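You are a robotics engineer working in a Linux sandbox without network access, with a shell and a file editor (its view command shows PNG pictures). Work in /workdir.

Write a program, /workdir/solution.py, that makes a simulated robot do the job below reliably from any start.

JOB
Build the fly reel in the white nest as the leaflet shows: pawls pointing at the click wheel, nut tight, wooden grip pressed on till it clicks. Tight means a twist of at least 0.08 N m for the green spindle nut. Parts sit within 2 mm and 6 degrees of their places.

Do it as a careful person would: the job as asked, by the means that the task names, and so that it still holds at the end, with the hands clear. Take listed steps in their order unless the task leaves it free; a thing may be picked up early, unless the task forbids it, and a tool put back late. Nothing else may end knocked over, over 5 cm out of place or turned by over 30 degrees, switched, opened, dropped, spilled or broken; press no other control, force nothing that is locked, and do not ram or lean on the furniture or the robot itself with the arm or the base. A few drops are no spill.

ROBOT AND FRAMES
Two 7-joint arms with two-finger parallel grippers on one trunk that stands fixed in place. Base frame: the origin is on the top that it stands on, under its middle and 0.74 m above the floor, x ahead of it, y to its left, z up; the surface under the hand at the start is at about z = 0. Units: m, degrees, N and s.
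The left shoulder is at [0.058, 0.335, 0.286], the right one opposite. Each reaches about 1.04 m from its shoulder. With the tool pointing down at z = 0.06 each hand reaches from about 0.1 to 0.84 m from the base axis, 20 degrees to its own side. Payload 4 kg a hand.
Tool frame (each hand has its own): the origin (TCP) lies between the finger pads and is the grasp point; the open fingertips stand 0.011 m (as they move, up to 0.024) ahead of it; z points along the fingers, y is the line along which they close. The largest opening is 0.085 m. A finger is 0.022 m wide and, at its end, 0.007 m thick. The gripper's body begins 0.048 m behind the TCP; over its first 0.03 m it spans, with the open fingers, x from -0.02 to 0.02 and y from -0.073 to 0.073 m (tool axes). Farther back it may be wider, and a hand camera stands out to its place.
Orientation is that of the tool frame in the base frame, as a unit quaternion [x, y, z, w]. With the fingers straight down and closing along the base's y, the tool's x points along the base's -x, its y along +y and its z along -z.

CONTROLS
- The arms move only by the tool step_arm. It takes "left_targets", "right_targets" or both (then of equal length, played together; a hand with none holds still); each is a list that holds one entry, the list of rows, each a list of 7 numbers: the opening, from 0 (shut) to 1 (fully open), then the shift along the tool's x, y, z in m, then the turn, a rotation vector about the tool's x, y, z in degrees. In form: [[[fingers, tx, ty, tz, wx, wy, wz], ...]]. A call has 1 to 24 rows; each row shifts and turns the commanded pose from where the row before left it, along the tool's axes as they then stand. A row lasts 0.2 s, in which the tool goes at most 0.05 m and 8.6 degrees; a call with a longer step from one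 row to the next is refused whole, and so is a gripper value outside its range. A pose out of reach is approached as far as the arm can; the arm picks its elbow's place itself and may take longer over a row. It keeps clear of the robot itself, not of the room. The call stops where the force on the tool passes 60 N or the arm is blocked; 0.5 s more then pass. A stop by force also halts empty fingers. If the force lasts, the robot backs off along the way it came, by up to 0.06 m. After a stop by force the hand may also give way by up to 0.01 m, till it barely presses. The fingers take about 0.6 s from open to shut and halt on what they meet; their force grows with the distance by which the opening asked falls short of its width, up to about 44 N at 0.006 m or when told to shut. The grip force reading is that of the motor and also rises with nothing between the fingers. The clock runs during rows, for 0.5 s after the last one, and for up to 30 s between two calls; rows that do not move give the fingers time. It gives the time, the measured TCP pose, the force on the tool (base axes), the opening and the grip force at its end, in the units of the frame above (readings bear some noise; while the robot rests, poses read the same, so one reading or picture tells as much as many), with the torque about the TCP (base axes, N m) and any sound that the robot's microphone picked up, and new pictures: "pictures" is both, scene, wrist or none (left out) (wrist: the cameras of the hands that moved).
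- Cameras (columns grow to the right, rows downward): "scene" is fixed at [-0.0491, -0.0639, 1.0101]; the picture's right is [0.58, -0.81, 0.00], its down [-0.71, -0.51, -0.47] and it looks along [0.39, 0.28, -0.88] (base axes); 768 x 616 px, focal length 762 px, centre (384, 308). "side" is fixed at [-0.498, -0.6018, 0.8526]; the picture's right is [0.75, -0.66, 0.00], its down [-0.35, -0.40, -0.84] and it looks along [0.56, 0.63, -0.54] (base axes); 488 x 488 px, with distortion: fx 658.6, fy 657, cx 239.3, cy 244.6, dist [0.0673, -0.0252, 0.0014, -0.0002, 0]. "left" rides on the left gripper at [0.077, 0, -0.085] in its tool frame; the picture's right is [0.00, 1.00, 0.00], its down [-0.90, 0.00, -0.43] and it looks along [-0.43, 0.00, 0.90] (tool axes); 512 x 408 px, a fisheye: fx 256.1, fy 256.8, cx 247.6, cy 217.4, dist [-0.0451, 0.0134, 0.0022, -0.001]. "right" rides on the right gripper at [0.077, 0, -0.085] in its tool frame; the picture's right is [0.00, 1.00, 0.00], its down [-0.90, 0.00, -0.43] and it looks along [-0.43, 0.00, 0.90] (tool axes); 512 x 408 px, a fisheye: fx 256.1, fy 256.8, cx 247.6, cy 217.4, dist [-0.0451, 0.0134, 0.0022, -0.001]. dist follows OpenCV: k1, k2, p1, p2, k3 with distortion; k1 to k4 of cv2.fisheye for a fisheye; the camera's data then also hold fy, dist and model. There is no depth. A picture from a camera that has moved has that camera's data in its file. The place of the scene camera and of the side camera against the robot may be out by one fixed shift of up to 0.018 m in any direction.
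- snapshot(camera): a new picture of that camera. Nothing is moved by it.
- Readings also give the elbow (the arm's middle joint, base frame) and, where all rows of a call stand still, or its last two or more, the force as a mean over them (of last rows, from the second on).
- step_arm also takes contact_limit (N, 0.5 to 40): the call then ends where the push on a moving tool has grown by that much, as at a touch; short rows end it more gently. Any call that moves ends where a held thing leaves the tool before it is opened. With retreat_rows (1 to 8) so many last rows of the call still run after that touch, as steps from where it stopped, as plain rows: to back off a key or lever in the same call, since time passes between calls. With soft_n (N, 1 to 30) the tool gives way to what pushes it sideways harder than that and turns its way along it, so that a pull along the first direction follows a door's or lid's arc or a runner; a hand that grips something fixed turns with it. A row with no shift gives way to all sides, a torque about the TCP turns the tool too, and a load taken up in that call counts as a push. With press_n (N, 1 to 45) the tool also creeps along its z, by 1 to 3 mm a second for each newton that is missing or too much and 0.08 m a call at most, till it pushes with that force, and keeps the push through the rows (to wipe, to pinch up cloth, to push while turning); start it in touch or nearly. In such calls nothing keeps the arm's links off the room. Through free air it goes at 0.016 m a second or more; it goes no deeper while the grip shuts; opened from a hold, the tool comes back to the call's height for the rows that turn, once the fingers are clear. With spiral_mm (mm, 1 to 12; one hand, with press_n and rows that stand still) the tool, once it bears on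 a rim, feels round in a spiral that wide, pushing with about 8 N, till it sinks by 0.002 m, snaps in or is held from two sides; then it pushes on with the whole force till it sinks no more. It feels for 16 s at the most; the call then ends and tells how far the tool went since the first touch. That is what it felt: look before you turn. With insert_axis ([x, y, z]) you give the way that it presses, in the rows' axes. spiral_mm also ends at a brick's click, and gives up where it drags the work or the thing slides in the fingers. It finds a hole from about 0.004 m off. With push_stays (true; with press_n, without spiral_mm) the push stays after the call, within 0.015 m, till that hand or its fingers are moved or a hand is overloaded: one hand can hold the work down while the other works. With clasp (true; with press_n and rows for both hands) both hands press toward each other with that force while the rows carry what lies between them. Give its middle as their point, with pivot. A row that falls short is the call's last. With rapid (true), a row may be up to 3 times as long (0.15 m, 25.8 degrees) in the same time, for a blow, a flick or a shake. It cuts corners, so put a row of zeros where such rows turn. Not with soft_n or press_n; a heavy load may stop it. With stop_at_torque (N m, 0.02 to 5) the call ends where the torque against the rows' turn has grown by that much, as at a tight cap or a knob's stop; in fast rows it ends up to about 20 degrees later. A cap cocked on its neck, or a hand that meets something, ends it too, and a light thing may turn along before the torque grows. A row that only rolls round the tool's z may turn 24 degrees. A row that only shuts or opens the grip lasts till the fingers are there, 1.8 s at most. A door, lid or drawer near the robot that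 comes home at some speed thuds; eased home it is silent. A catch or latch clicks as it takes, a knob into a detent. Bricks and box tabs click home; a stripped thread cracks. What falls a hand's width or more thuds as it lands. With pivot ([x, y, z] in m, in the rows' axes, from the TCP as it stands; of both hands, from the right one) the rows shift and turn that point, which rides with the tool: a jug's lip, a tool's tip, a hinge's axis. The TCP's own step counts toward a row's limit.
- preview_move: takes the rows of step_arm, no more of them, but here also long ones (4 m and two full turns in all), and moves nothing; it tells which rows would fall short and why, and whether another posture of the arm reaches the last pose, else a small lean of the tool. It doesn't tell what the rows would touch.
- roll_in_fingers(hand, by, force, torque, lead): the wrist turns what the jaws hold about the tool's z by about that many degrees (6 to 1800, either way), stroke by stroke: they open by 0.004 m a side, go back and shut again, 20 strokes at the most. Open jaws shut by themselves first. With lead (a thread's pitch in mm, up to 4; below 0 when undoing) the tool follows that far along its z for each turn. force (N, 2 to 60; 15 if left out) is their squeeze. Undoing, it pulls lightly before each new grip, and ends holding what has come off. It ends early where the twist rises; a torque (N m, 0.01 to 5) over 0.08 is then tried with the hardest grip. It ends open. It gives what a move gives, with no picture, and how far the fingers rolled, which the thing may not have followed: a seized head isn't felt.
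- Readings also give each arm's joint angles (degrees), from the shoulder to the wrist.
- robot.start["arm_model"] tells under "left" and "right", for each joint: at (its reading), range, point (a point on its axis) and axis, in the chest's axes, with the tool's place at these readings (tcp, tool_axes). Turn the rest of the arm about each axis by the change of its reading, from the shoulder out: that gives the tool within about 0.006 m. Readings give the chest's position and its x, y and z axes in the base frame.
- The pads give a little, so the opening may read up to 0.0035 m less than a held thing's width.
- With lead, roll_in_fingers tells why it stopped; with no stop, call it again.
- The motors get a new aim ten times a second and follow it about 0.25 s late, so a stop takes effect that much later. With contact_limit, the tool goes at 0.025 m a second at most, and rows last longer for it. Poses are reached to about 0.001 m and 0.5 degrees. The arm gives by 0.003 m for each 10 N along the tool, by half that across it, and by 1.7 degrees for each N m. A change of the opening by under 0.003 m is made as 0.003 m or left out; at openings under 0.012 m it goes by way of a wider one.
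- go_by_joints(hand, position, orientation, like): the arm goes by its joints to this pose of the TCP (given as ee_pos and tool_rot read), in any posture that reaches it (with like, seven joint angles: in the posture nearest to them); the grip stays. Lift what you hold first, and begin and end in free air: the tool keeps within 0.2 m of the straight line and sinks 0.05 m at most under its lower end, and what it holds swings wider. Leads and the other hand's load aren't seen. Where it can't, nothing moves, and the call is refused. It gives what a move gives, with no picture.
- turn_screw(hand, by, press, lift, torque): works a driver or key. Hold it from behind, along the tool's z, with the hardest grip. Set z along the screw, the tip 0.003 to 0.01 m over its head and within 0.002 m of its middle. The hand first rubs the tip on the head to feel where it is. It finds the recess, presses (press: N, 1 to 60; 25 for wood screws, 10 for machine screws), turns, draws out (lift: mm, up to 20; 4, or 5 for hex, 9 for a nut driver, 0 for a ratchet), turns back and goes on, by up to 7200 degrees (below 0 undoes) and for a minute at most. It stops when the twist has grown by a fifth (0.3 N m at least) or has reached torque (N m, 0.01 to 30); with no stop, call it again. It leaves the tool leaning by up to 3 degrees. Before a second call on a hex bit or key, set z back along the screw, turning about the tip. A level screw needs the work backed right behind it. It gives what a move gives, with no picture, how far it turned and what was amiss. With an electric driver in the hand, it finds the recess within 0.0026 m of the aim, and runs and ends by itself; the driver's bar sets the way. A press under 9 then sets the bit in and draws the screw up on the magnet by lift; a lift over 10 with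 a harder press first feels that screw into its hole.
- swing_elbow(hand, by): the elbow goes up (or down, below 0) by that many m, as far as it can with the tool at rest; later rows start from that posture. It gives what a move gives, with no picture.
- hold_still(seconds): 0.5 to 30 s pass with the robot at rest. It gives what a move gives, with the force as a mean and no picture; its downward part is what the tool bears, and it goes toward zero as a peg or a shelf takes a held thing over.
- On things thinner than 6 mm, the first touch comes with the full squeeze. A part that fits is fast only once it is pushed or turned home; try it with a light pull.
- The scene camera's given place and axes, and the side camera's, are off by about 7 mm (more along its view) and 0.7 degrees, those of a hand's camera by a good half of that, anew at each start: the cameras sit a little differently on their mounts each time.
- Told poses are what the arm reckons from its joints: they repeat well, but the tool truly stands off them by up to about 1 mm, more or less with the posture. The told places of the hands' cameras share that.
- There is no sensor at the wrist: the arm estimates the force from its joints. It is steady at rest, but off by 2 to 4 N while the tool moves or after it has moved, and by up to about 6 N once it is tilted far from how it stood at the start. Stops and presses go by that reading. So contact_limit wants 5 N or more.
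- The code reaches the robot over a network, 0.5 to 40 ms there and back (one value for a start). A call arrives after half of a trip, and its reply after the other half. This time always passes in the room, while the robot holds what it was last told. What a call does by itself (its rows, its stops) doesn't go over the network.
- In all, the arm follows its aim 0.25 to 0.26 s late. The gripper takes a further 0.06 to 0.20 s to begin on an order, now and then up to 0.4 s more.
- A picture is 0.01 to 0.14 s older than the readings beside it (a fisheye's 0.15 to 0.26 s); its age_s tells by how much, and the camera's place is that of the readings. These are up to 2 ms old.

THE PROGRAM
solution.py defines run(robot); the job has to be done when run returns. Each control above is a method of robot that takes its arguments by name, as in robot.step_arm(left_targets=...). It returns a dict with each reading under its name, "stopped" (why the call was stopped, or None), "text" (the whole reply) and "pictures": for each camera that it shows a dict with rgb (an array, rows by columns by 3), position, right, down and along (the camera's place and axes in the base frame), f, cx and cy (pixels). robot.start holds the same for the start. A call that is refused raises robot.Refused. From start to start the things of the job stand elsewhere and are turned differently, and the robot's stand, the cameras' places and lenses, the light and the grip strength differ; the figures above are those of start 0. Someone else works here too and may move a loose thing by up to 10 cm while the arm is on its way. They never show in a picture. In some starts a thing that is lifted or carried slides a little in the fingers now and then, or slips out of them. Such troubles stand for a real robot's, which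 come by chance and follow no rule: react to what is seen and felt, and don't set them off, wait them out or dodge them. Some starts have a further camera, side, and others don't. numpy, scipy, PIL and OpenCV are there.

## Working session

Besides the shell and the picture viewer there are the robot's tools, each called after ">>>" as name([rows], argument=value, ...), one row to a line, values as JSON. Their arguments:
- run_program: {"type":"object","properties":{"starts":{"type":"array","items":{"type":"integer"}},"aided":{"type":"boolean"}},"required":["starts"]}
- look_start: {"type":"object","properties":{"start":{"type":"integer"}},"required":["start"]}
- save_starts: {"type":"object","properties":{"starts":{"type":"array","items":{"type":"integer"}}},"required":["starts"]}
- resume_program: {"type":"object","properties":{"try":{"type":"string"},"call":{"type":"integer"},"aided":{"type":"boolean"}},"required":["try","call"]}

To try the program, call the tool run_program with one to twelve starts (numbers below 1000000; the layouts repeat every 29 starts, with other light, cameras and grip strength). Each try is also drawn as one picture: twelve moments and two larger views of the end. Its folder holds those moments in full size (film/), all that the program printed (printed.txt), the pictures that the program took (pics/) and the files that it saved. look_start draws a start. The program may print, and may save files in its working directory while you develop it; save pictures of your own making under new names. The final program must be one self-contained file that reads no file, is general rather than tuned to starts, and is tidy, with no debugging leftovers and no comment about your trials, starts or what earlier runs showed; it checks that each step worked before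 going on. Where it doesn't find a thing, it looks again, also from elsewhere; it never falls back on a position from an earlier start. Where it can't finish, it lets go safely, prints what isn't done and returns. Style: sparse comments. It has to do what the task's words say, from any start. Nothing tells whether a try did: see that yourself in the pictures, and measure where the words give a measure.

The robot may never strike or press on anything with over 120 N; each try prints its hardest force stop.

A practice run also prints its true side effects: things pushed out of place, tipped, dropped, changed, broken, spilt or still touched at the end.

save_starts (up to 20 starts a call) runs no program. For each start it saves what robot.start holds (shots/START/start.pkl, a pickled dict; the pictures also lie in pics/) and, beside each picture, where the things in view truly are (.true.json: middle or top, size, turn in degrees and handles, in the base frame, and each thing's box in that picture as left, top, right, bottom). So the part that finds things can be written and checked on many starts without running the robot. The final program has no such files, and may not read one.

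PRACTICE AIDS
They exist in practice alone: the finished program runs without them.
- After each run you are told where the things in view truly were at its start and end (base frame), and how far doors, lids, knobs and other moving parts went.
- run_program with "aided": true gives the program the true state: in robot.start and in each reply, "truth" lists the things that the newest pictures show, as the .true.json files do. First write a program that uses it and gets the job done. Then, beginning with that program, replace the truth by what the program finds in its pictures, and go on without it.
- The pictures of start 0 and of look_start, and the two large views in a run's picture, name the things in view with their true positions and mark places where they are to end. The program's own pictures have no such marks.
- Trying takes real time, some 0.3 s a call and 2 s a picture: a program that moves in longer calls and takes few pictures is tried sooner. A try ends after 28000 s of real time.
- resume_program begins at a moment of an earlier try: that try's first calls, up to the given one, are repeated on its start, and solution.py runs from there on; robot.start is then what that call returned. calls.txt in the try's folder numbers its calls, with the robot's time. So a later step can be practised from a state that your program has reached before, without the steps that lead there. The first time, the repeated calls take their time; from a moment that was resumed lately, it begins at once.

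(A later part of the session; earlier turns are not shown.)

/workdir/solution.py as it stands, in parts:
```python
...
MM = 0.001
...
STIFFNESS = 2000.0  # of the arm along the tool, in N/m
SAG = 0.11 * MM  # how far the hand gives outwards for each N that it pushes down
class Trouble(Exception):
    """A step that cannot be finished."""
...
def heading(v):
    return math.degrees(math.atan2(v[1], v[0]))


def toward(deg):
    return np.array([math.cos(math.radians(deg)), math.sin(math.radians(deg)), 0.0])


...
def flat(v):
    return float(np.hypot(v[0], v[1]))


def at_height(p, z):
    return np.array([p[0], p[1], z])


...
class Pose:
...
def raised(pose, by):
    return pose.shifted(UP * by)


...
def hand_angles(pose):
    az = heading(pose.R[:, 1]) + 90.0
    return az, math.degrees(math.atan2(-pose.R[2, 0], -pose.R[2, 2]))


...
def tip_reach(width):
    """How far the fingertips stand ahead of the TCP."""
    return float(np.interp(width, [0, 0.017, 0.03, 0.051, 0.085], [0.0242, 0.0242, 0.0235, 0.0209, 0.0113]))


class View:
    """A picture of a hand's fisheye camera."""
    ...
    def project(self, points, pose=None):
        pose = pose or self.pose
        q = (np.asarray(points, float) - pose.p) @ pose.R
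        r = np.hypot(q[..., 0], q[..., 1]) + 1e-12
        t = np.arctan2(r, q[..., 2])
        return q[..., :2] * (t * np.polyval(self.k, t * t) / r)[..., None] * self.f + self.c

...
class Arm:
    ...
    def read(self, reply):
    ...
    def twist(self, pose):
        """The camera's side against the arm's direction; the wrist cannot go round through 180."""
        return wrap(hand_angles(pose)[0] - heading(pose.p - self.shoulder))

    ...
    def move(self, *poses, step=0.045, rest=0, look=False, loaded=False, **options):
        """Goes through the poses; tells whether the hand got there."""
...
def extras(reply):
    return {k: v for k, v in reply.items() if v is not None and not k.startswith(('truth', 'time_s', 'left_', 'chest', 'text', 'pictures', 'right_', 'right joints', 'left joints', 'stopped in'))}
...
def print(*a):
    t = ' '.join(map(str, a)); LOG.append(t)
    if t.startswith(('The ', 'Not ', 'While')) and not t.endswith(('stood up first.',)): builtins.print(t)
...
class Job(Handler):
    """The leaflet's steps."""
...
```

```bash
cd /workdir; cat src/c_cell.py; cat src/dev_keep.py; cat mk.sh; cat dv.py kv.py
```

```text
def hand_boxes(opening):
    """Middles and half sizes of boxes round the fingers, their links, the body, the wrist and the camera."""
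    w, tip = opening / 2, tip_reach(opening)
    spans = [((-0.02, 0.02), (-0.073, 0.073), (-0.08, -0.048)), ((-0.045, 0.045), (-0.045, 0.045), (-0.3, -0.075)),
             ((0.03, 0.1), (-0.03, 0.03), (-0.12, -0.07))]
    for s, (half, thick, back, front) in itertools.product((1, -1), (
            (0.011, 0.0075, 0.014, 0), (0.0135, 0.02, 0.04, 0.014), (0.02, 0.04, 0.072, 0.04))):
        spans.append(((-half, half), (s * w, s * (w + thick)), (tip - back, tip - front)))
    return np.mean(spans, axis=2), np.ptp(spans, axis=2) / 2


def hand_gaps(pose, opening, points):
    """For the points near the hand, their distance from each of its boxes."""
    near = pose.inv() @ points[np.linalg.norm(points - pose @ [0, 0, -0.1], axis=1) < 0.22]
    middles, halves = hand_boxes(opening)
    return np.linalg.norm(np.maximum(np.abs(near[:, None] - middles) - halves, 0), axis=2)


def overhead(pose, z):
    """The pose taken up to this height, past the bar on the camera mast's foot."""
    p = at_height(pose.p, z)
    if abs(p[1]) < 0.08:
        p[0] = max(p[0], 0.12)
    return Pose(p, pose.R)


def surroundings():
    """Points where the leaflets and the neighbouring kits may be, in the nest's axes; denser where it is likelier."""
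    slopes = ((165, range(-210, 211, 15), 15), (165, (-280, -245, 245, 280), 35),
              (160, range(-500, -329, 15), 15), (115, range(340, 501, 15), 15))
    leaflets = [block([foot + z / 2], across, [z]) for foot, across, step in slopes for z in range(0, 280, step)]
    kits = [block(range(-240, 160, 15), range(-490, -410, 15), range(40, 201, 20)),
            block(range(-50, 130, 15), range(-400, -329, 14), [15]),
            block(range(-160, 70, 10), range(372, 500, 15), [25]), block(range(-300, -180, 15), range(365, 500, 15), [45])]
    return np.vstack(leaflets + kits)


class Cell:
    """Both arms and what is known of the table."""

    def __init__(self, robot):
        self.robot = robot
        self.arms = [Arm(robot, 'right'), Arm(robot, 'left')]
        self.posts = [arm.shoulder for arm in self.arms] + [np.array([0.015, 0, 0])]
        self.nest = None
        self.parts = []
        self.built = []
        self.fixed = self.around = None

    def set_nest(self, nest):
        along = range(-69, 70, 6)
        plate = [block(along, [-67, 67], [4]), block([-69, 69], along, [4])] + [ring(3, 12, at=peg, n=6) for peg in PEGS / MM]
        columns = [ring(55, *range(20, 360, 20), at=arm.shoulder[:2] / MM, n=20) for arm in self.arms]
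        mast = [ring(48, 5, 20, 38, n=40), block(range(-3, 68, 7), range(-28, 29, 7), [82, 100]), ring(22, *range(120, 360, 20), n=10)]
        self.nest, self.fixed, self.around = nest, np.vstack([nest @ np.vstack(plate)] + columns + mast), nest @ surroundings()

    def obstacles(self, but=None):
        return np.vstack([self.fixed] + [part.pose @ part.kind.bulk for part in self.parts + self.built if part is not but])

    def awkward(self, arm, pose, opening, points):
        """A cost that grows as the hand at this pose nears things or the end of the wrist's turn."""
        if arm.slack(pose) < 0:
            return math.inf
        sure, likely = (hand_gaps(pose, opening, cloud) for cloud in (points, self.around))
        wanted = np.array([0.015] * 3 + [0.005, 0.007, 0.01] * 2)
        tight = (1 - np.vstack([sure, likely]) / wanted).max(initial=0.0)
        hits = 20 * (sure < MM).any() + 2 * math.sqrt((likely < MM).any(1).sum())
        strain = max(0, abs(arm.twist(pose)) - 135) / 15 + max(0, 0.05 - arm.slack(pose)) * 30
        return 5 * tight + hits + strain

    def open_spot(self, arm, p):
        """The nearest place where the hand can turn right round."""
        spots = plan_grid(at_height(p, 0), 0.3, 0.01).reshape(-1, 3)
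        reach = np.linalg.norm((spots - arm.shoulder)[:, :2], axis=1)
        good = (reach > 0.27) & (reach < 0.68) & (spots[:, 0] > 0.15)
        for post in self.posts:
            good &= np.linalg.norm((spots - post)[:, :2], axis=1) > 0.2
        if self.nest and p[2] < 0.3:
            u, v, _ = (self.nest.inv() @ spots).T
            good &= (u < 0.08) & (np.abs(v) < 0.27)
        cost = np.linalg.norm((spots - p)[:, :2], axis=1) + ~good
        return at_height(spots[cost.argmin()], p[2])

    def route(self, arm, goal, height=TRAVEL_Z, start=None):
        """Up, out into the open, round, and over to the goal."""
        fresh = start is None
        start = start or arm.aim
        top = max(height, goal.p[2])
        way = [overhead(start, max(top, start.p[2]))]
        spot = at_height(self.open_spot(arm, way[0].p), way[0].p[2])
        way.append(Pose(spot, start.R))
        turns = arm.turning(way[-1], goal, fresh)
        if len(turns) == 1 and np.trace(start.R.T @ goal.R) > 2.9 and flat(goal.p - start.p) < 0.1:
            way.pop()
        else:
            way += turns
            entry = self.open_spot(arm, at_height(goal.p, top))
            middle = self.open_spot(arm, (spot + entry) / 2)
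            way += [Pose(p, goal.R) for p in (middle, entry)]
        way += [overhead(goal, top), goal]
        return [b for a, b in zip([start] + way, way)
                if b is goal or np.linalg.norm(a.p - b.p) > 0.002 or np.trace(a.R.T @ b.R) < 2.9999]

    def stand_by(self, arm, bearing):
        """To a high pose at this bearing from the shoulder, where the arm can sort out its posture."""
        goal = hand_pose(at_height(arm.shoulder + 0.5 * toward(bearing), 0.35), bearing + 45 * arm.sign)
        there = arm.move(*self.route(arm, goal, 0.35))
        if (not there or arm.joints[1] < 5 or abs(arm.joints[2]) > 70) and arm.pose.p[2] > 0.3:
            arm.unwind(goal)

    def park(self, arm):
        if not arm.parked:
            self.stand_by(arm, 70 * arm.sign)
            arm.parked = True

    def use(self, arm):
        for other in self.arms:
            if other is not arm:
                self.park(other)
        if arm.parked:
            self.stand_by(arm, -50 * arm.sign)
        if arm.nest:
            # The two arms reckon the nest's place a little differently.
            for part in self.built:
                part.pose = arm.nest @ self.nest.inv() @ part.pose
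            self.nest = arm.nest

    def travel(self, arm, goal, height=TRAVEL_Z):
        """Goes to the goal, from a fresh posture if need be, and looks."""
        if not arm.move(*self.route(arm, goal, height), look=True):
            self.stand_by(arm, -50 * arm.sign)
            if not arm.move(*self.route(arm, goal, height), look=True):
                raise Again('the hand did not get there')
        return arm.view()

    def look_from(self, arm, goal, height=TRAVEL_Z):
        if arm.slack(goal) < 0:
            return None
        way = self.route(arm, goal, height)
        return arm.look(*way) if arm.can_follow(way) else None

    def seek_nest(self):
        for arm, y in itertools.product(self.arms, (0.12, -0.05, 0.25)):
            self.use(arm)
            view = self.look_from(arm, hand_pose([0.33, y, 0.3], 180))
            self.nest = view and find_nest(view)
            if self.nest:
                return
        raise Trouble('the white nest was not found')

    def calibrate(self, arm):
        self.use(arm)
        spot = self.open_spot(arm, at_height(self.nest.p, 0.1))
        ahead = heading(spot - arm.shoulder)
        views = []
        for extra in (0.0, 0.05):
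            for twist, z, lean in ((140, 0.1, 0), (70, 0.16, 0), (0, 0.1, 0), (-70, 0.1, -20), (-140, 0.1, 0)):
                view = self.look_from(arm, hand_pose(at_height(spot, z + extra), ahead - arm.sign * twist, lean), z)
                views += [view] if view else []
            fits = [fit_mount(views, placed(self.nest.p, self.nest.yaw + k)) for k in (0, 90)]
            fits = [fit for fit in fits if fit]
            if fits and min(fit[2] for fit in fits) < 0.7:
                break
        else:
            raise Trouble(f'the {arm.side} camera could not be set on the nest')
        arm.fix, nest, _ = min(fits, key=lambda fit: fit[2])
        for view in views:
            view.pose = nudged(view.told, arm.fix)
        arm.nest = max((placed(nest.p, wrap(nest.yaw + k)) for k in (0, 180)), key=lambda n: peg_shade(views, n))
        face = arm.nest @ plan_grid(UP * PLATE_TOP, 0.04, 0.004)
        white = np.median([np.median(view.sample(face), axis=(0, 1)) for view in views], axis=0)
        arm.gains = np.array([200.0, 200.0, 190.0]) / white
        self.set_nest(arm.nest)
        print(arm.side, 'fix', arm.fix[:3] * 1000, np.degrees(arm.fix[3:]), 'nest', arm.nest.p, arm.nest.yaw, min(f[2] for f in fits), len(views))  # dev

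    def look_over(self, arm, p, height=0.22, lean=0.0, azimuths=(180, 140, 220, 90, 270)):
        self.use(arm)
        arm.opening = 0.085
        for az in azimuths:
            goal = hand_pose(at_height(p, height), az, lean)
            view = abs(arm.twist(goal)) < 160 and self.look_from(arm, goal, height)
            if view:
                return view
        return None

    def overviews(self, arm, **options):
        for v, u in ((-0.2, 0.07), (-0.2, -0.1), (0.0, -0.1), (0.0, 0.07), (0.2, 0.07), (0.2, -0.1)):
            p = self.nest @ [u, v, 0]
            if (p[1] > 0.24) == (arm.side == 'left'):
                p[0] = max(p[0], 0.3 if arm.side == 'left' else 0.25)
                view = self.look_over(arm, p, lean=0 if u > 0 else -20, **options)
                if view:
                    yield view

    def level(self, p):
        """The height of what a part would lie on at this place."""
        for part in self.built[::-1]:
            if part.kind in (FRAME, SPOOL) and flat(p - part.pose.p) < part.kind.radius:
                return part.pose.p[2] + (FLOOR if part.kind is FRAME else SPOOL.top)
        u, v, _ = self.nest.inv() @ p
        return PLATE_TOP if abs(u) < 0.069 and abs(v) < 0.067 else 0.0

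    def may_lie_at(self, p):
        u, v, _ = self.nest.inv() @ p
        return (u < 0.165 and abs(v) < 0.39 and abs(self.level(p) - p[2]) < 2 * MM
                and min(flat(p - post) for post in self.posts) > 0.04
                and min(flat(p - screw) for screw in self.nest @ SCREWS) > 0.006)

    def is_free(self, part, others):
        """Whether the sighting is not just one of the others; a part may lie on the frame or the spool."""
        return not any(overlap(other, part) for other in others + self.built
                       if other.kind not in (FRAME, SPOOL) or part.pose.p[2] < other.pose.p[2] + 2 * MM)

    def sightings(self, kind, view, centre, half):
        kind = LYING_GRIP if kind is GRIP else kind
        spots = spot(kind, view, at_height(centre, 0), half)
        for z in {PLATE_TOP, self.level(self.nest.p)}:
            spots += [p for p in spot(kind, view, at_height(self.nest.p, z), 0.08) if flat(p - centre) < half]
        found = [identify(kind, view, p) for p in spots if self.may_lie_at(p)]
        return [part for part in found if part.kind is not RUSTY and part.score > part.kind.least]

    def take_stock(self, views, needed):
        """Picks the best sighting for each part that is needed."""
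        self.parts = []
        for kind in sorted(dict.fromkeys(needed), key=lambda kind: -kind.radius):
            found = [part for view in views for part in self.sightings(kind, view, view.pose.p, 0.26)]
            chosen = []
            for part in sorted(found, key=lambda part: 0.3 * (abs((self.nest.inv() @ part.pose.p)[1]) > 0.315) - part.score):
                if len(chosen) < needed.count(kind) and self.is_free(part, self.parts + chosen):
                    chosen.append(part)
            self.parts += chosen
        print('stock', len(self.parts), '/', len(needed), [(part.kind.name[:4], *np.round(part.pose.p * 1000).astype(int).tolist(), round(part.score, 2)) for part in self.parts])  # dev

    def survey(self, needed):
        """Looks the table over for the needed parts, from other places too until the first of them is seen."""
        views = []
        for height, azimuths in ((0.22, (180, 140, 220, 90, 270)), (0.15, (120, 240, 60, 300)), (0.17, (0, 300, 60, 240))):
            for arm in sorted(self.arms, key=lambda arm: arm.parked):
                if not arm.nest:
                    self.calibrate(arm)
                views += self.overviews(arm, height=height, azimuths=azimuths)
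            self.take_stock(views, needed)
            for view in views[-6:] if self.built else []: keep(view, 'survey', FRAME, self.nest)  # dev
            if any(part.kind.name == needed[0].name for part in self.parts):
                return
        raise Trouble(f'no {needed[0].name} is to be seen')

    def find_again(self, part, view):
        """Updates the part's pose from a picture, also if it has been moved; tells whether it was seen."""
        there = Part(part.kind, *fit(part.kind, [view], part.pose, 0.004, 12))
        found = [there] if there.score > part.kind.least + 0.1 else []
        if not found or part.kind in (FRAME, SPOOL, LYING_GRIP):
            found += self.sightings(part.kind, view, part.pose.p, 0.012 if found else 0.14)
        found += [there] if there.score > part.kind.least else []
        found = [seen for seen in found if self.is_free(seen, [other for other in self.parts if other is not part])]
        if found:
            best = max(found, key=lambda seen: seen.score - 2 * flat(seen.pose.p - part.pose.p))
            print('  seen', (best.pose.p - part.pose.p)[:2] * 1000, round(wrap(best.pose.yaw - part.pose.yaw), 1), round(best.score, 2))  # dev
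            part.kind, part.pose = best.kind, polish(PAWL, view, best.pose) if best.kind is PAWL else best.pose
        return bool(found)


import pickle, base64, zlib
np.set_printoptions(precision=2, suppress=True, linewidth=200)
KEPT, STATES = [], []
RESUME = None
def keep(v, tag, kind, pose):
    d = dict(v.__dict__); d['gains'] = np.ones(3); d['rgb'] = np.clip(v.rgb, 0, 255).astype(np.uint8)
    for k in ('told', 'pose', 'hand'): d[k] = (d[k].p, d[k].R)
    KEPT.append((tag, [n for n, k in globals().items() if k is kind][0], (pose.p, pose.R), d))
class Counted:
    def __init__(self, robot): self.r, self.n, self.start = robot, 0, robot.start
    def __getattr__(self, name):
        f = getattr(self.r, name)
        if name == 'Refused': return f
        def call(**k):
            self.n += 1
            return f(**k)
        return call
import io
def dump_job(job, label):
    class P(pickle.Pickler):
        def persistent_id(self, o):
            if isinstance(o, Counted): return 'robot'
            if isinstance(o, Kind) or isinstance(o, type) and o.__module__ == __name__:
                return [n for n, k in globals().items() if k is o][0]
            if isinstance(o, dict) and 'time_s' in o: return 'reply'
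            if isinstance(o, View): return 'none'
    b = io.BytesIO(); P(b).dump({k: v for k, v in job.__dict__.items() if k != 'seek_nest'})
    STATES.append((label, job.robot.n, b.getvalue()))
    print('== state', len(STATES) - 1, label, 'call', job.robot.n)
def load_job(job):
    if not RESUME: return False
    class U(pickle.Unpickler):
        def persistent_load(self, n):
            return {'robot': job.robot, 'reply': job.robot.start, 'none': None}[n] if n in ('robot', 'reply', 'none') else globals()[n]
    job.robot.n = RESUME[0]
    old = U(io.BytesIO(zlib.decompress(base64.b64decode(RESUME[1])))).load()
    for new_arm, old_arm in zip(job.arms, old['arms']):
        for k, v in new_arm.__dict__.items(): old_arm.__dict__.setdefault(k, v)
    job.__dict__.update(old)
    return True
def dev_end():
    pickle.dump(KEPT, open('kept.pkl', 'wb')); pickle.dump(STATES, open('states.pkl', 'wb'))
def extras(reply):
    return {k: v for k, v in reply.items() if v is not None and not k.startswith(('truth', 'time_s', 'left_', 'chest', 'text', 'pictures', 'right_', 'right joints', 'left joints', 'stopped in'))}
import builtins
LOG = []
def print(*a):
    t = ' '.join(map(str, a)); LOG.append(t)
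    if t.startswith(('The ', 'Not ', 'While')) and not t.endswith(('stood up first.',)): builtins.print(t)
_end = dev_end
def dev_end():
    _end(); open('log.txt', 'w').write('\n'.join(LOG) + '\n')
#!/bin/sh
# mk.sh | mk.sh final | mk.sh resume RUN STATE
cd /workdir
if [ "$1" = final ]; then cat src/a_core.py src/b_parts.py src/c_cell.py src/d_job.py | grep -v '# dev$' > solution.py
else cat src/a_core.py src/b_parts.py src/c_cell.py src/dev_keep.py src/d_job.py > solution.py; fi
if [ "$1" = resume ]; then python3 - "$2" "$3" <<'PY'
import sys,glob,pickle,base64,zlib
f=sorted(glob.glob(f'runs/{sys.argv[1]}*/states.pkl'))[-1]
label,n,b=pickle.load(open(f,'rb'))[int(sys.argv[2])]
open('solution.py','a').write(f'\nRESUME=({n},{base64.b64encode(zlib.compress(b))!r})\n')
print('resume',f.split('/')[1],'call',n,label)
PY
fi
python3 -c "import solution" && wc -l solution.py
import sys, pickle, glob, os
sys.path.insert(0,'/workdir')
import numpy as np, cv2
np.set_printoptions(precision=4, suppress=True, linewidth=200)
from tl import truth
import types
S=types.ModuleType('S'); sys.modules['S']=S
for f in sorted(glob.glob('/workdir/src/[a-c]_*.py')):
    exec(compile(open(f).read(),f,'exec'),S.__dict__)
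def mkview(d):
    v=S.View.__new__(S.View); v.__dict__.update(d)
    v.rgb=d['rgb'].astype(np.float32)*np.float32(d['gains'])
    for k in ('told','pose','hand'): setattr(v,k,S.Pose(*d[k]))
    return v
def survey(s):
    f=sorted(glob.glob(f'/workdir/runs/*_start{s}/survey.pkl'))[-1]
    d=pickle.load(open(f,'rb'))
    return [mkview(v) for v in d['views']], S.placed(*d['nest'])
def save(name,rgb):
    cv2.imwrite('/workdir/v/'+name+'.png',np.clip(rgb,0,255).astype(np.uint8)[...,::-1])
def tile(ims,k):
    ims=list(ims); ims+=[ims[0]*0]*(-len(ims)%k)
    return np.vstack([np.hstack(ims[i:i+k]) for i in range(0,len(ims),k)])
FIX13={'left':np.r_[np.array([0.445,-0.842,1.51])/1000,np.radians([-0.109,-0.068,-0.227])],'right':np.r_[np.array([-1.479,-1.243,7.713])/1000,np.radians([0.184,0.579,-0.343])]}
def oldviews(run,tag):
    log=pickle.load(open(f'/workdir/runs/{run}/log.pkl','rb'))
    out=[]
    for side in ('left','right'):
        n=[e for e in log if e['side']==side and e['tag']=='nest']
        if not n: continue
        v=S.View(n[0]['pic'],FIX13[side],np.ones(3)); nest=S.find_nest(v)
        g=np.array([200,200,190.])/np.median(v.sample(nest@S.plan_grid(S.UP*0.005,0.04,0.004)),axis=(0,1))
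        for e in log:
            if e['tag']==tag and e['side']==side:
                v=S.View(e['pic'],FIX13[side],g); v.hand=S.Pose(e.get('cp'),e.get('cR')); out.append(v)
    return out
def draw(kind,v,pose,size=80,zoom=3,label=''):
    o=S.Outline(kind,v,pose); c=(o.uv.min(0)+o.uv.max(0))/2
    im=cv2.resize(cv2.getRectSubPix(v.rgb,(size,size),tuple(map(float,c))),None,fx=zoom,fy=zoom,interpolation=cv2.INTER_CUBIC)
    sup=o.support(np.zeros((1,4)))[0]
    for p,s in zip((o.uv-c+size/2)*zoom-0.5,sup):
        cv2.circle(im,tuple(np.round(p).astype(int).tolist()),0,(0,255,0) if s>0.3 else (255,255,0) if s>0 else (255,0,255),-1)
    im=np.clip(im,0,255).astype(np.uint8)
    cv2.putText(im,label,(2,12),0,0.42,(255,255,255),1)
    return im
KN={'fly reel frame':S.FRAME,'bronze click wheel':S.WHEEL,'red pawl':S.PAWL,'pawl spring':S.SPRING,'small spool bearing':S.BEARING,'brass bearing spacer':S.SPACER,'fly reel spool':S.SPOOL,'green spindle nut':S.NUT,'wooden grip':S.LYING_GRIP}
def tpose(t):
    c=S.at_height(t['centre'],0); y=t['yaw']; n=t['name']
    if n=='pawl spring': return S.placed(c-0.0183*S.toward(y+90),y+90)
    if n=='red pawl': return S.placed(c+0.002*S.toward(y),y+180)
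    if n=='wooden grip': return S.placed(c,y+180)
    if n=='fly reel frame': return S.placed(c-0.008*S.toward(y+90),y+90)
    return S.placed(c,y)
from dv import *
def kept(run):
    f=sorted(glob.glob(f'/workdir/runs/{run}*/kept.pkl'))[-1]
    return [(tag,getattr(S,k),S.Pose(*p),mkview(d)) for tag,k,p,d in pickle.load(open(f,'rb'))]
if __name__=='__main__':
    K=kept(sys.argv[1]); a=int(sys.argv[2]) if len(sys.argv)>2 else 0; b=int(sys.argv[3]) if len(sys.argv)>3 else a+30
    tags=sys.argv[4].split(',') if len(sys.argv)>4 else None
    ims=[]
    for i,(tag,k,p,v) in enumerate(K):
        if a<=i<b and (not tags or tag in tags):
            ims.append(draw(k,v,p,*((240,1) if k.radius>0.02 else (120,2) if k is S.SPRING else (80,3)),f'{i} {tag} {k.name}'))
    print(len(K)); save('a',tile(ims,6))
```

```bash
cd /workdir; cat > src/dev_exp.py <<'EOF'

SHOTS=[]
def shot(arm, label):
    r = arm.robot.snapshot(camera=arm.side)
    v = View(r['pictures'][arm.side], arm.fix, arm.gains)
    c = v.project(arm.pose @ [0, 0, 0.022])
    im = cv2.resize(cv2.getRectSubPix(v.rgb, (100, 100), tuple(map(float, c))), None, fx=3, fy=3, interpolation=cv2.INTER_CUBIC)
    im = np.clip(im, 0, 255).astype(np.uint8)
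    cv2.putText(im, label, (2, 12), 0, 0.45, (255, 255, 0), 1)
    SHOTS.append(im)
    ims = SHOTS + [SHOTS[0] * 0] * (-len(SHOTS) % 5)
    cv2.imwrite('shots.png', np.vstack([np.hstack(ims[i:i + 5]) for i in range(0, len(ims), 5)])[..., ::-1])
    for t in r.get('truth') or []:
        if any(k in t['name'] for k in WATCH) and flat(np.array(t.get('centre', t.get('middle', [9, 9, 9]))) - arm.pose.p) < 0.03:
            print('      truth', {k: v for k, v in t.items() if k not in ('box',)})
    print('      hand', arm.side, arm.pose.p * 1000, np.round(hand_angles(arm.pose), 2), arm.width, arm.twist(arm.pose))
WATCH = ('bearing', 'frame', 'grip', 'spool')
def press(self, top, enough):
    start, idle, seat = self.aim, self.force[2], top + tip_reach(self.opening)
    inward = toward(heading(self.shoulder - start.p))
    push, gain = 0.0, math.inf
    shot(self, 'start')
    while push < 50 and self.pose.p[2] > seat - 0.004 and not enough(self.pose.p[2] - seat, gain, push):
        before, step = self.pose.p[2], min(0.004, (54 - push) / STIFFNESS)
        lean = SAG * (push + 0.5 * step * STIFFNESS) * inward
        self.move(Pose(at_height(start.p + lean, self.aim.p[2] - step), start.R), rest=1, loaded=True)
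        push, gain = self.force[2] - idle, before - self.pose.p[2]
        print('    push', round(push, 1), round((self.pose.p[2] - seat) * 1000, 1), (self.pose.p - start.p)[:2] * 1000, self.force[:2], self.heard)
        shot(self, f'{push:.0f}N {(self.pose.p[2] - seat) * 1000:.1f}')
        if self.reply['stopped'] or self.aim.p[2] < seat - 0.04:
            break
    missing = self.pose.p[2] - seat
    self.move(Pose(at_height(start.p, self.pose.p[2] + MM), start.R), step=0.008, loaded=True)
    shot(self, 'end')
    self.move(raised(self.aim, 0.012)); shot(self, 'up')
    raise Trouble('experiment')
Arm.press = press
Job.withdraw = lambda self: None
EOF
./mk.sh resume 031_start55 8; cat src/dev_exp.py >> solution.py
```

```text
resume 031_start55 call 154 bearing
1429 solution.py
```

>>> resume_program(try="031_start55", call=154, aided=true)

```text
start 55: the program ran to its end; ended at 389 s after 48 calls; force stops 0; side effects: none; picture: runs/032_start55/film.png
truly, at the start (base frame, m): fly reel frame middle [0.404, 0.31, 0.031], turned 5.0 degrees; bronze click wheel middle [0.322, -0.056, 0.004], turned 122.0 degrees; red pawl middle [0.259, -0.127, 0.004], turned -153.0 degrees; pawl spring middle [0.181, 0.194, 0.004], turned -172.0 degrees; small spool bearing middle [0.283, 0.287, 0.004], turned 10.0 degrees; red pawl middle [0.313, -0.187, 0.004], turned -126.0 degrees; pawl spring middle [0.273, -0.075, 0.004], turned 174.0 degrees; small spool bearing middle [0.244, -0.007, 0.004], turned 119.0 degrees; brass bearing spacer middle [0.419, -0.034, 0.007], turned 131.0 degrees; fly reel spool middle [0.443, -0.123, 0.02], turned -83.0 degrees; green spindle nut middle [0.236, 0.15, 0.007], turned -44.0 degrees; wooden grip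 middle [0.264, 0.088, 0.007], turned -67.0 degrees; fly reel leaflet middle [0.614, 0.119, 0.133], turned -85.0 degrees; knurled rotor nut middle [0.409, -0.244, 0.007], turned -85.0 degrees; rusty bearing middle [0.339, -0.249, 0.006], turned -85.0 degrees; winged drag nut middle [0.462, -0.29, 0.01], turned -85.0 degrees
truly, at the end (base frame, m): fly reel frame middle [0.35, 0.097, 0.037], turned -86.0 degrees; bronze click wheel middle [0.342, 0.097, 0.016], turned 141.0 degrees; red pawl middle [0.343, 0.076, 0.014], turned -82.0 degrees; pawl spring middle [0.343, 0.128, 0.014], turned 95.0 degrees; small spool bearing middle [0.283, 0.287, 0.004], turned 10.0 degrees; red pawl middle [0.34, 0.118, 0.014], turned 89.0 degrees; pawl spring middle [0.341, 0.066, 0.014], turned -85.0 degrees; small spool bearing middle [0.342, 0.097, 0.023], turned 109.0 degrees; brass bearing spacer middle [0.419, -0.034, 0.007], turned 131.0 degrees; fly reel spool middle [0.443, -0.123, 0.02], turned -83.0 degrees; green spindle nut middle [0.236, 0.15, 0.007], turned -44.0 degrees; wooden grip middle [0.264, 0.088, 0.007], turned -67.0 degrees; fly reel leaflet middle [0.614, 0.119, 0.133], turned -85.0 degrees; rusty bearing middle [0.339, -0.249, 0.006], turned -85.0 degrees; knurled rotor nut middle [0.409, -0.244, 0.007], turned -85.0 degrees; gear brush middle [0.057, 0.768, 0.045], turned -85.0 degrees
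Not done: experiment. Still to fit: bearing, spacer, bearing, spool, nut, grip
```

```bash
cd /workdir; cut -c1-260 runs/032_start55/log.txt | head -90
```

```text
== state 0 bearing call 154
plan bearing right [195.  -0.] [184.  -0.] [ 0.  0. 26.] 1.7
  seen [-0.15  0.32] 0.0 0.93
  seen [-0.18 -0.31] 0.0 0.89
  down [-0.    0.28  0.  ] False [-1.3  0.8  0.1]
  closed 0.0157 0.75 [ 0.07 -0.05  0.16] 0.1
  carried 0.0157 0.62 [-0.   -0.09 -0.  ] -0.0
  base [ 0.9  -0.08] 0.26 0.37
  lowered [-0.04 -0.17 40.46] True [-1.4 -0.4  0.8] 
      truth {'name': 'fly reel frame', 'centre': [0.35, 0.097, 0.037], 'size': [0.1, 0.116, 0.061], 'yaw': -86.0, 'tilt': 0, 'foot_top_z': [0.006, 0.067]}
      truth {'name': 'small spool bearing', 'centre': [0.342, 0.097, 0.061], 'size': [0.016, 0.016, 0.008], 'yaw': 109.0, 'tilt': 0, 'foot_top_z': [0.057, 0.065]}
      hand right [341.7  96.7  92.2] [183.78  -0.11] 0.0115 126.81385597577719
    push 3.2 38.2 [ 0.15 -0.24] [-0.5  0.6] 
      truth {'name': 'fly reel frame', 'centre': [0.35, 0.097, 0.037], 'size': [0.1, 0.116, 0.061], 'yaw': -86.0, 'tilt': 0, 'foot_top_z': [0.006, 0.067]}
      truth {'name': 'small spool bearing', 'centre': [0.342, 0.097, 0.061], 'size': [0.016, 0.016, 0.008], 'yaw': 109.0, 'tilt': 1, 'foot_top_z': [0.057, 0.065]}
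      hand right [341.6  96.5  88.9] [183.78  -0.  ] 0.0115 126.81666492190789
    push 9.0 37.9 [-0.15 -0.34] [-0.3  1. ] 
      truth {'name': 'fly reel frame', 'centre': [0.35, 0.097, 0.037], 'size': [0.1, 0.116, 0.061], 'yaw': -86.0, 'tilt': 0, 'foot_top_z': [0.006, 0.067]}
      truth {'name': 'small spool bearing', 'centre': [0.342, 0.097, 0.061], 'size': [0.016, 0.016, 0.008], 'yaw': 109.0, 'tilt': 2, 'foot_top_z': [0.056, 0.065]}
      hand right [341.3  96.4  88.6] [183.78   0.12] 0.0115 126.79484567488669
    push 13.0 36.0 [-0.25 -0.24] [-0.7 -0.4] 
      truth {'name': 'fly reel frame', 'centre': [0.35, 0.097, 0.037], 'size': [0.1, 0.116, 0.061], 'yaw': -86.0, 'tilt': 0, 'foot_top_z': [0.006, 0.067]}
      truth {'name': 'small spool bearing', 'centre': [0.342, 0.097, 0.059], 'size': [0.016, 0.016, 0.008], 'yaw': 109.0, 'tilt': 3, 'foot_top_z': [0.054, 0.063]}
      hand right [341.2  96.5  86.7] [183.78   0.12] 0.0115 126.77944671420096
    push 18.6 35.1 [-0.35  0.06] [-0.7 -1. ] 
      truth {'name': 'fly reel frame', 'centre': [0.35, 0.097, 0.036], 'size': [0.1, 0.116, 0.061], 'yaw': -86.0, 'tilt': 0, 'foot_top_z': [0.006, 0.067]}
      truth {'name': 'small spool bearing', 'centre': [0.341, 0.097, 0.058], 'size': [0.016, 0.016, 0.008], 'yaw': 108.0, 'tilt': 4, 'foot_top_z': [0.053, 0.063]}
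      hand right [341.1  96.8  85.8] [183.78   0.24] 0.012 126.7525265026245
    push 22.4 33.3 [-0.55 -0.14] [ 0.4 -1.4] 
      truth {'name': 'fly reel frame', 'centre': [0.35, 0.097, 0.036], 'size': [0.1, 0.116, 0.061], 'yaw': -86.0, 'tilt': 0, 'foot_top_z': [0.006, 0.067]}
      truth {'name': 'small spool bearing', 'centre': [0.341, 0.097, 0.056], 'size': [0.016, 0.016, 0.008], 'yaw': 108.0, 'tilt': 3, 'foot_top_z': [0.052, 0.061]}
      hand right [340.9  96.6  84. ] [183.79   0.36] 0.012 126.74665644291588
    push 22.9 29.3 [-0.35 -0.14] [-0.7 -1.5] 
      truth {'name': 'fly reel frame', 'centre': [0.35, 0.097, 0.036], 'size': [0.1, 0.116, 0.061], 'yaw': -86.0, 'tilt': 0, 'foot_top_z': [0.006, 0.067]}
      truth {'name': 'small spool bearing', 'centre': [0.341, 0.097, 0.052], 'size': [0.016, 0.016, 0.008], 'yaw': 109.0, 'tilt': 0, 'foot_top_z': [0.048, 0.056]}
      hand right [341.1  96.6  80. ] [183.79   0.36] 0.012 126.76533491823227
    push 23.7 25.9 [-0.35 -0.14] [-0.4 -0.7] 
      truth {'name': 'fly reel frame', 'centre': [0.35, 0.097, 0.036], 'size': [0.1, 0.116, 0.061], 'yaw': -86.0, 'tilt': 0, 'foot_top_z': [0.006, 0.067]}
      truth {'name': 'small spool bearing', 'centre': [0.341, 0.097, 0.049], 'size': [0.016, 0.016, 0.008], 'yaw': 109.0, 'tilt': 1, 'foot_top_z': [0.045, 0.053]}
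      hand right [341.1  96.6  76.6] [183.79   0.36] 0.012 126.76533491823227
    push 23.5 21.3 [-0.15 -0.14] [ 0.2 -0.7] 
      truth {'name': 'fly reel frame', 'centre': [0.35, 0.097, 0.036], 'size': [0.1, 0.116, 0.061], 'yaw': -86.0, 'tilt': 0, 'foot_top_z': [0.006, 0.067]}
      truth {'name': 'small spool bearing', 'centre': [0.342, 0.097, 0.044], 'size': [0.016, 0.016, 0.008], 'yaw': 109.0, 'tilt': 1, 'foot_top_z': [0.04, 0.049]}
      hand right [341.3  96.6  72. ] [183.79   0.36] 0.012 126.78400549418728
    push 23.2 17.6 [-0.35  0.06] [-0.3 -1. ] 
      truth {'name': 'fly reel frame', 'centre': [0.35, 0.097, 0.036], 'size': [0.1, 0.116, 0.061], 'yaw': -86.0, 'tilt': 0, 'foot_top_z': [0.006, 0.067]}
      truth {'name': 'small spool bearing', 'centre': [0.342, 0.097, 0.041], 'size': [0.016, 0.016, 0.008], 'yaw': 109.0, 'tilt': 1, 'foot_top_z': [0.036, 0.045]}
      hand right [341.1  96.8  68.3] [183.79   0.36] 0.012 126.75322075185926
    push 23.9 14.0 [-0.05  0.16] [-0.5 -0.9] 
      truth {'name': 'fly reel frame', 'centre': [0.35, 0.097, 0.036], 'size': [0.1, 0.116, 0.061], 'yaw': -86.0, 'tilt': 0, 'foot_top_z': [0.006, 0.067]}
      truth {'name': 'small spool bearing', 'centre': [0.342, 0.097, 0.037], 'size': [0.016, 0.016, 0.008], 'yaw': 109.0, 'tilt': 1, 'foot_top_z': [0.033, 0.041]}
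      hand right [341.4  96.9  64.7] [183.79   0.36] 0.012 126.77516161212316
    push 23.9 9.5 [-0.05  0.06] [-0.4 -0.7] 
      truth {'name': 'fly reel frame', 'centre': [0.35, 0.097, 0.036], 'size': [0.1, 0.116, 0.061], 'yaw': -86.0, 'tilt': 0, 'foot_top_z': [0.006, 0.067]}
      truth {'name': 'small spool bearing', 'centre': [0.342, 0.097, 0.032], 'size': [0.016, 0.016, 0.008], 'yaw': 109.0, 'tilt': 1, 'foot_top_z': [0.028, 0.037]}
      hand right [341.4  96.8  60.2] [183.79   0.36] 0.012 126.7812183750932
    push 23.3 5.4 [-0.15  0.26] [ 0.4 -1. ] 
      truth {'name': 'fly reel frame', 'centre': [0.349, 0.097, 0.036], 'size': [0.1, 0.116, 0.061], 'yaw': -86.0, 'tilt': 0, 'foot_top_z': [0.006, 0.067]}
      truth {'name': 'small spool bearing', 'centre': [0.342, 0.097, 0.028], 'size': [0.016, 0.016, 0.008], 'yaw': 109.0, 'tilt': 1, 'foot_top_z': [0.024, 0.032]}
      hand right [341.3  97.   56.1] [183.79   0.36] 0.012 126.75977801145461
    push 22.8 1.1 [-0.15 -0.14] [0.9 0.3] 
      truth {'name': 'fly reel frame', 'centre': [0.349, 0.098, 0.036], 'size': [0.1, 0.116, 0.061], 'yaw': -86.0, 'tilt': 0, 'foot_top_z': [0.006, 0.067]}
      truth {'name': 'small spool bearing', 'centre': [0.342, 0.097, 0.024], 'size': [0.016, 0.016, 0.008], 'yaw': 109.0, 'tilt': 1, 'foot_top_z': [0.02, 0.028]}
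      hand right [341.3  96.6  51.8] [183.79   0.36] 0.012 126.78400549418728
    push 27.7 -0.1 [-0.15  0.36] [ 0.3 -1.3] 
      truth {'name': 'fly reel frame', 'centre': [0.349, 0.098, 0.036], 'size': [0.1, 0.116, 0.061], 'yaw': -86.0, 'tilt': 0, 'foot_top_z': [0.006, 0.067]}
      truth {'name': 'small spool bearing', 'centre': [0.342, 0.097, 0.023], 'size': [0.016, 0.016, 0.008], 'yaw': 109.0, 'tilt': 0, 'foot_top_z': [0.019, 0.027]}
      hand right [341.3  97.1  50.6] [183.79   0.36] 0.0123 126.75372607100263
    push 35.9 0.0 [-0.25  0.36] [-0.1 -3.1] 
      truth {'name': 'fly reel frame', 'centre': [0.349, 0.098, 0.036], 'size': [0.1, 0.116, 0.061], 'yaw': -86.0, 'tilt': 0, 'foot_top_z': [0.006, 0.067]}
      truth {'name': 'small spool bearing', 'centre': [0.342, 0.097, 0.023], 'size': [0.016, 0.016, 0.008], 'yaw': 108.0, 'tilt': 0, 'foot_top_z': [0.019, 0.027]}
      hand right [341.2  97.1  50.7] [183.67   0.59] 0.0087 126.63127303382822
      truth {'name': 'fly reel frame', 'centre': [0.35, 0.097, 0.037], 'size': [0.1, 0.116, 0.061], 'yaw': -86.0, 'tilt': 0, 'foot_top_z': [0.006, 0.067]}
      truth {'name': 'small spool bearing', 'centre': [0.342, 0.096, 0.023], 'size': [0.016, 0.016, 0.008], 'yaw': 109.0, 'tilt': 0, 'foot_top_z': [0.019, 0.027]}
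      hand right [341.7  96.2  51.6] [183.78   0.  ] 0.0076 126.84419999934289
   SHORT [341.45  96.74  63.7 ] [184.  -0.] [341.7  96.7  65.6] [184.   0.] [-0.2  0.2 -1.4] [22.0, 65.6, -70.5, 90.1, 64.4, 72.1, 79.9] {'stopped': 'stopped in row 1 (right hand): the held thing left the tool; the commanded pose is now the measured one'}
      truth {'name': 'fly reel frame', 'centre': [0.35, 0.097, 0.037], 'size': [0.1, 0.116, 0.061], 'yaw': -86.0, 'tilt': 0, 'foot_top_z': [0.006, 0.067]}
      truth {'name': 'small spool bearing', 'centre': [0.342, 0.097, 0.023], 'size': [0.016, 0.016, 0.008], 'yaw': 109.0, 'tilt': 0, 'foot_top_z': [0.019, 0.027]}
      hand right [341.7  96.7  65.6] [183.78   0.12] 0.0115 126.8141000067231
Not done: experiment. Still to fit: bearing, spacer, bearing, spool, nut, grip
```

View /workdir/runs/032_start55/shots.png

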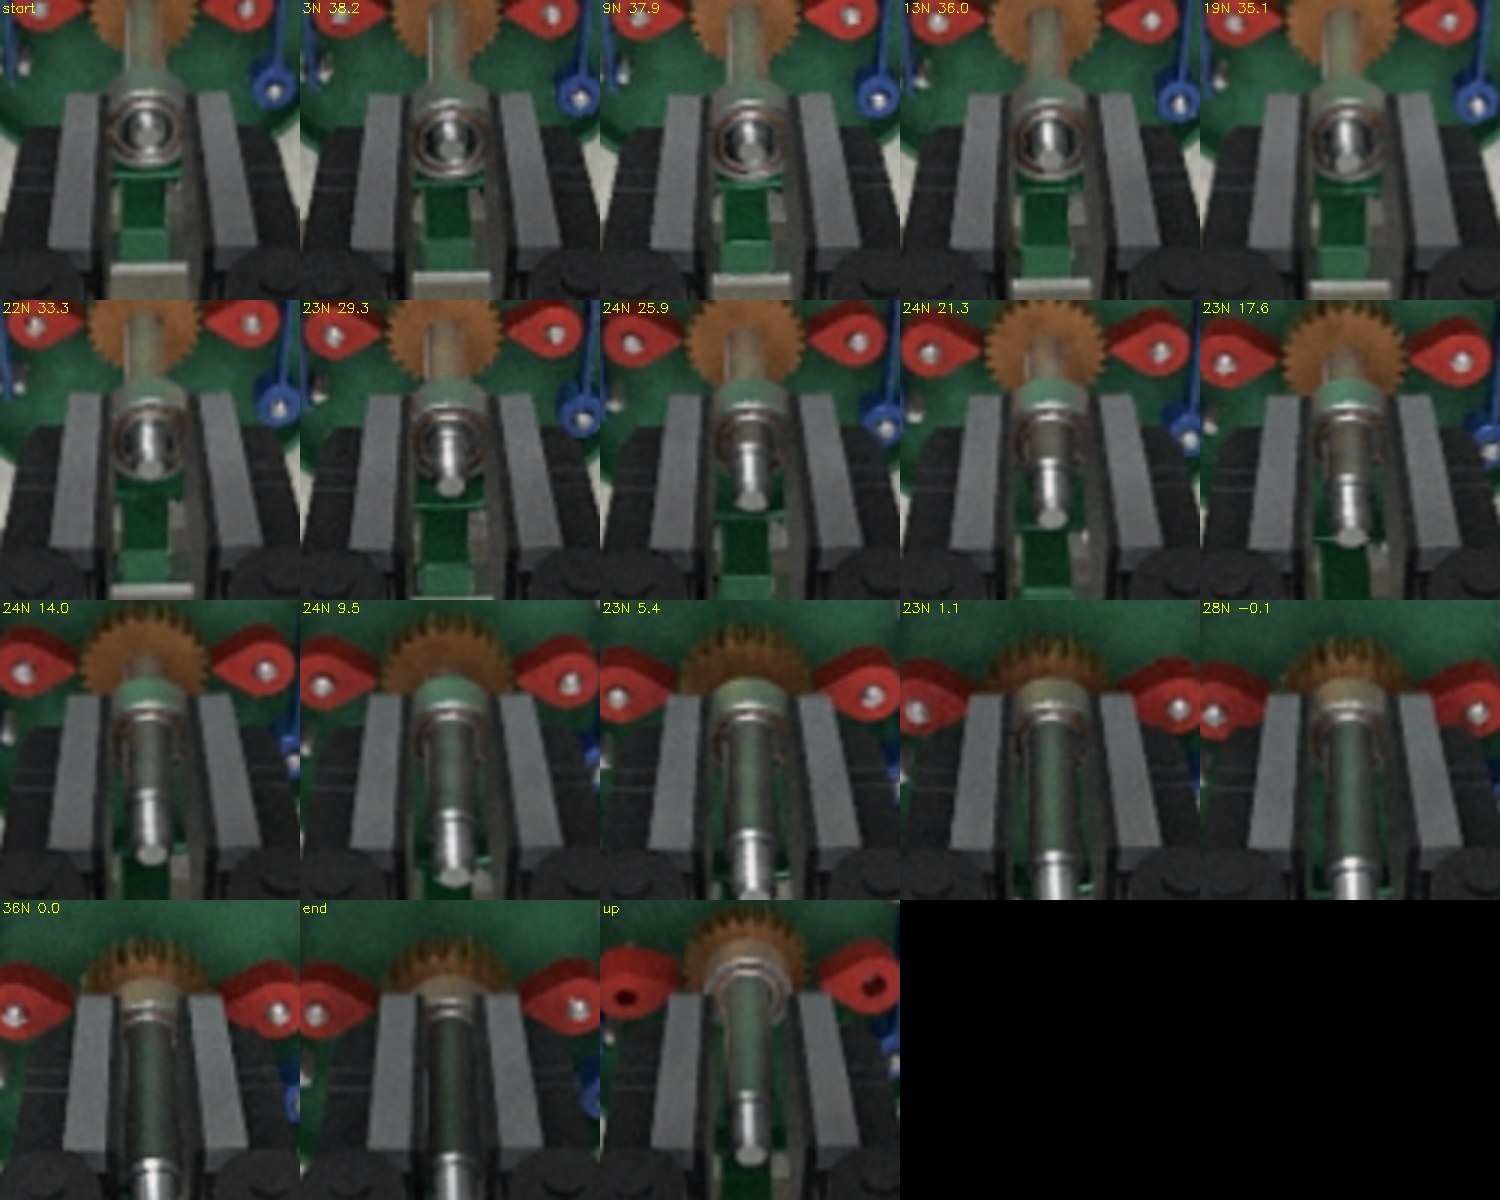

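```bash
cd /workdir; cat > /tmp/e1.py <<'EOF'

def build(self):
    arm = self.arms[0]
    arm.move(raised(arm.aim, 0.03))
    def ask(mm, rows=4):
        r = self.robot.step_arm(right_targets=[[[mm / 85, 0, 0, 0, 0, 0, 0]] * rows])
        t0 = arm.reply['time_s']; arm.read(r)
        print('ask', mm, '->', round(arm.width * 1000, 1), r['right_grip_force'], 'dt', round(r['time_s'] - t0, 2), extras(r))
    for mm in (20, 20, 20.4, 20.8, 21.2, 21.2, 22, 22, 20, 20, 18, 18, 18, 11.5, 11.5, 11.9, 12.3, 12.3, 12.7, 13.1, 11.5, 11.5, 20, 11.5, 10.7, 10.7, 10.0, 10.0, 11.5, 11.5, 20, 12.5, 12.1, 11.7, 11.3, 11.3):
        ask(mm)
    print(arm.reply['text'])
    raise Trouble('experiment')
Job.build = build
Job.withdraw = lambda self: None
EOF
./mk.sh resume 031_start55 8; cat /tmp/e1.py >> solution.py
```

```text
resume 031_start55 call 154 bearing
1429 solution.py
```

>>> resume_program(try="031_start55", call=154, aided=false)

```text
start 55: the program ran to its end; ended at 399 s after 37 calls; force stops 0; side effects: none; picture: runs/033_start55/film.png
truly, at the start (base frame, m): fly reel frame middle [0.404, 0.31, 0.031], turned 5.0 degrees; bronze click wheel middle [0.322, -0.056, 0.004], turned 122.0 degrees; red pawl middle [0.259, -0.127, 0.004], turned -153.0 degrees; pawl spring middle [0.181, 0.194, 0.004], turned -172.0 degrees; small spool bearing middle [0.283, 0.287, 0.004], turned 10.0 degrees; red pawl middle [0.313, -0.187, 0.004], turned -126.0 degrees; pawl spring middle [0.273, -0.075, 0.004], turned 174.0 degrees; small spool bearing middle [0.244, -0.007, 0.004], turned 119.0 degrees; brass bearing spacer middle [0.419, -0.034, 0.007], turned 131.0 degrees; fly reel spool middle [0.443, -0.123, 0.02], turned -83.0 degrees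; green spindle nut middle [0.236, 0.15, 0.007], turned -44.0 degrees; wooden grip middle [0.264, 0.088, 0.007], turned -67.0 degrees; fly reel leaflet middle [0.614, 0.119, 0.133], turned -85.0 degrees; knurled rotor nut middle [0.409, -0.244, 0.007], turned -85.0 degrees; rusty bearing middle [0.339, -0.249, 0.006], turned -85.0 degrees; winged drag nut middle [0.462, -0.29, 0.01], turned -85.0 degrees
truly, at the end (base frame, m): fly reel frame middle [0.35, 0.097, 0.037], turned -86.0 degrees; bronze click wheel middle [0.342, 0.097, 0.016], turned 141.0 degrees; pawl spring middle [0.343, 0.128, 0.014], turned 94.0 degrees; small spool bearing middle [0.283, 0.287, 0.004], turned 10.0 degrees; red pawl middle [0.34, 0.118, 0.014], turned 93.0 degrees; pawl spring middle [0.34, 0.066, 0.014], turned -86.0 degrees; small spool bearing middle [0.212, 0.049, 0.004], turned 120.0 degrees; fly reel spool middle [0.443, -0.123, 0.02], turned -83.0 degrees; green spindle nut middle [0.236, 0.15, 0.007], turned -44.0 degrees; wooden grip middle [0.264, 0.088, 0.007], turned -67.0 degrees; rusty bearing middle [0.339, -0.249, 0.006], turned -85.0 degrees; blue bearing middle [0.272, -0.29, 0.006], turned -85.0 degrees; knurled rotor nut middle [0.409, -0.244, 0.007], turned -85.0 degrees; orange wax stick middle [0.125, 0.794, 0.028], turned -85.0 degrees; bearing retainer middle [0.394, -0.305, 0.005], turned -85.0 degrees; gear brush middle [0.057, 0.768, 0.045], turned -85.0 degrees
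Not done: experiment. Still to fit: bearing, spacer, bearing, spool, nut, grip
```

```bash
cd /workdir; cut -c1-300 runs/033_start55/log.txt | head -90
```

```text
ask 20 -> 19.6 0.0 dt 1.5 {}
ask 20 -> 19.6 0.1 dt 1.3 {}
ask 20.4 -> 19.6 0.1 dt 1.3 {}
ask 20.8 -> 19.6 0.0 dt 1.3 {}
ask 21.2 -> 19.6 0.0 dt 1.3 {}
ask 21.2 -> 19.6 0.0 dt 1.3 {}
ask 22 -> 22.7 0.0 dt 1.3 {}
ask 22 -> 22.7 0.1 dt 1.3 {}
ask 20 -> 19.6 0.0 dt 1.4 {}
ask 20 -> 19.6 0.0 dt 1.3 {}
ask 18 -> 19.6 0.0 dt 1.3 {}
ask 18 -> 19.6 0.1 dt 1.3 {}
ask 18 -> 19.6 0.1 dt 1.3 {}
ask 11.5 -> 11.5 0.1 dt 1.5 {}
ask 11.5 -> 11.5 0.1 dt 1.3 {}
ask 11.9 -> 11.5 0.0 dt 1.3 {}
ask 12.3 -> 11.5 0.0 dt 1.3 {}
ask 12.3 -> 11.5 0.1 dt 1.4 {}
ask 12.7 -> 11.5 0.0 dt 1.3 {}
ask 13.1 -> 11.5 0.2 dt 1.3 {}
ask 11.5 -> 11.5 0.1 dt 1.3 {}
ask 11.5 -> 11.5 0.0 dt 1.3 {}
ask 20 -> 19.6 0.1 dt 1.5 {}
ask 11.5 -> 11.5 0.0 dt 1.5 {}
ask 10.7 -> 10.9 0.2 dt 1.3 {}
ask 10.7 -> 10.9 0.1 dt 1.3 {}
ask 10.0 -> 10.1 0.1 dt 1.4 {}
ask 10.0 -> 10.1 0.1 dt 1.3 {}
ask 11.5 -> 10.1 0.0 dt 1.3 {}
ask 11.5 -> 10.1 0.1 dt 1.3 {}
ask 20 -> 19.9 0.0 dt 1.5 {}
ask 12.5 -> 12.0 0.1 dt 1.5 {}
ask 12.1 -> 12.0 0.2 dt 1.3 {}
ask 11.7 -> 12.0 0.2 dt 1.3 {}
ask 11.3 -> 12.0 0.0 dt 1.3 {}
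ask 11.3 -> 12.0 0.1 dt 1.4 {}
time_s: 399.5
left_ee_pos: [0.234, 0.8039, 0.3494]
left_tool_rot: [0.537, 0.843, -0.001, 0.0]
left_wrist_force: [-0.1, -0.9, 0.9]
left_mean force: [-0.09, -0.98, 0.89]
left_moment: [0.12, -0.11, -0.06]
left_grip_width: 0.0851
left_grip_force: 0.0
left_joint angles: [-38.7, 35.3, 63.8, 64.8, -31.4, 96.7, -21.5]
left_elbow: [0.2481, 0.4919, 0.6258]
right_ee_pos: [0.2434, -0.0071, 0.0703]
right_tool_rot: [-0.129, 0.992, 0.001, 0.0]
right_wrist_force: [0.3, 0.0, -1.0]
right_mean force: [0.41, 0.1, -1.2]
right_moment: [-0.01, -0.04, -0.13]
right_grip_width: 0.012
right_grip_force: 0.1
right_joint angles: [15.5, 59.6, -76.6, 117.7, 67.0, 65.6, 70.4]
right_elbow: [0.409, -0.244, 0.5038]
right joints allow a turn about the tool's z of: [360.0, -110.0]
chest position: [-0.0001, 0.0001, 0.2858]
chest axes: [[1.0, 0.0, 0.0], [0.0, 1.0, 0.0], [0.0, 0.0, 1.0]]
Not done: experiment. Still to fit: bearing, spacer, bearing, spool, nut, grip
```

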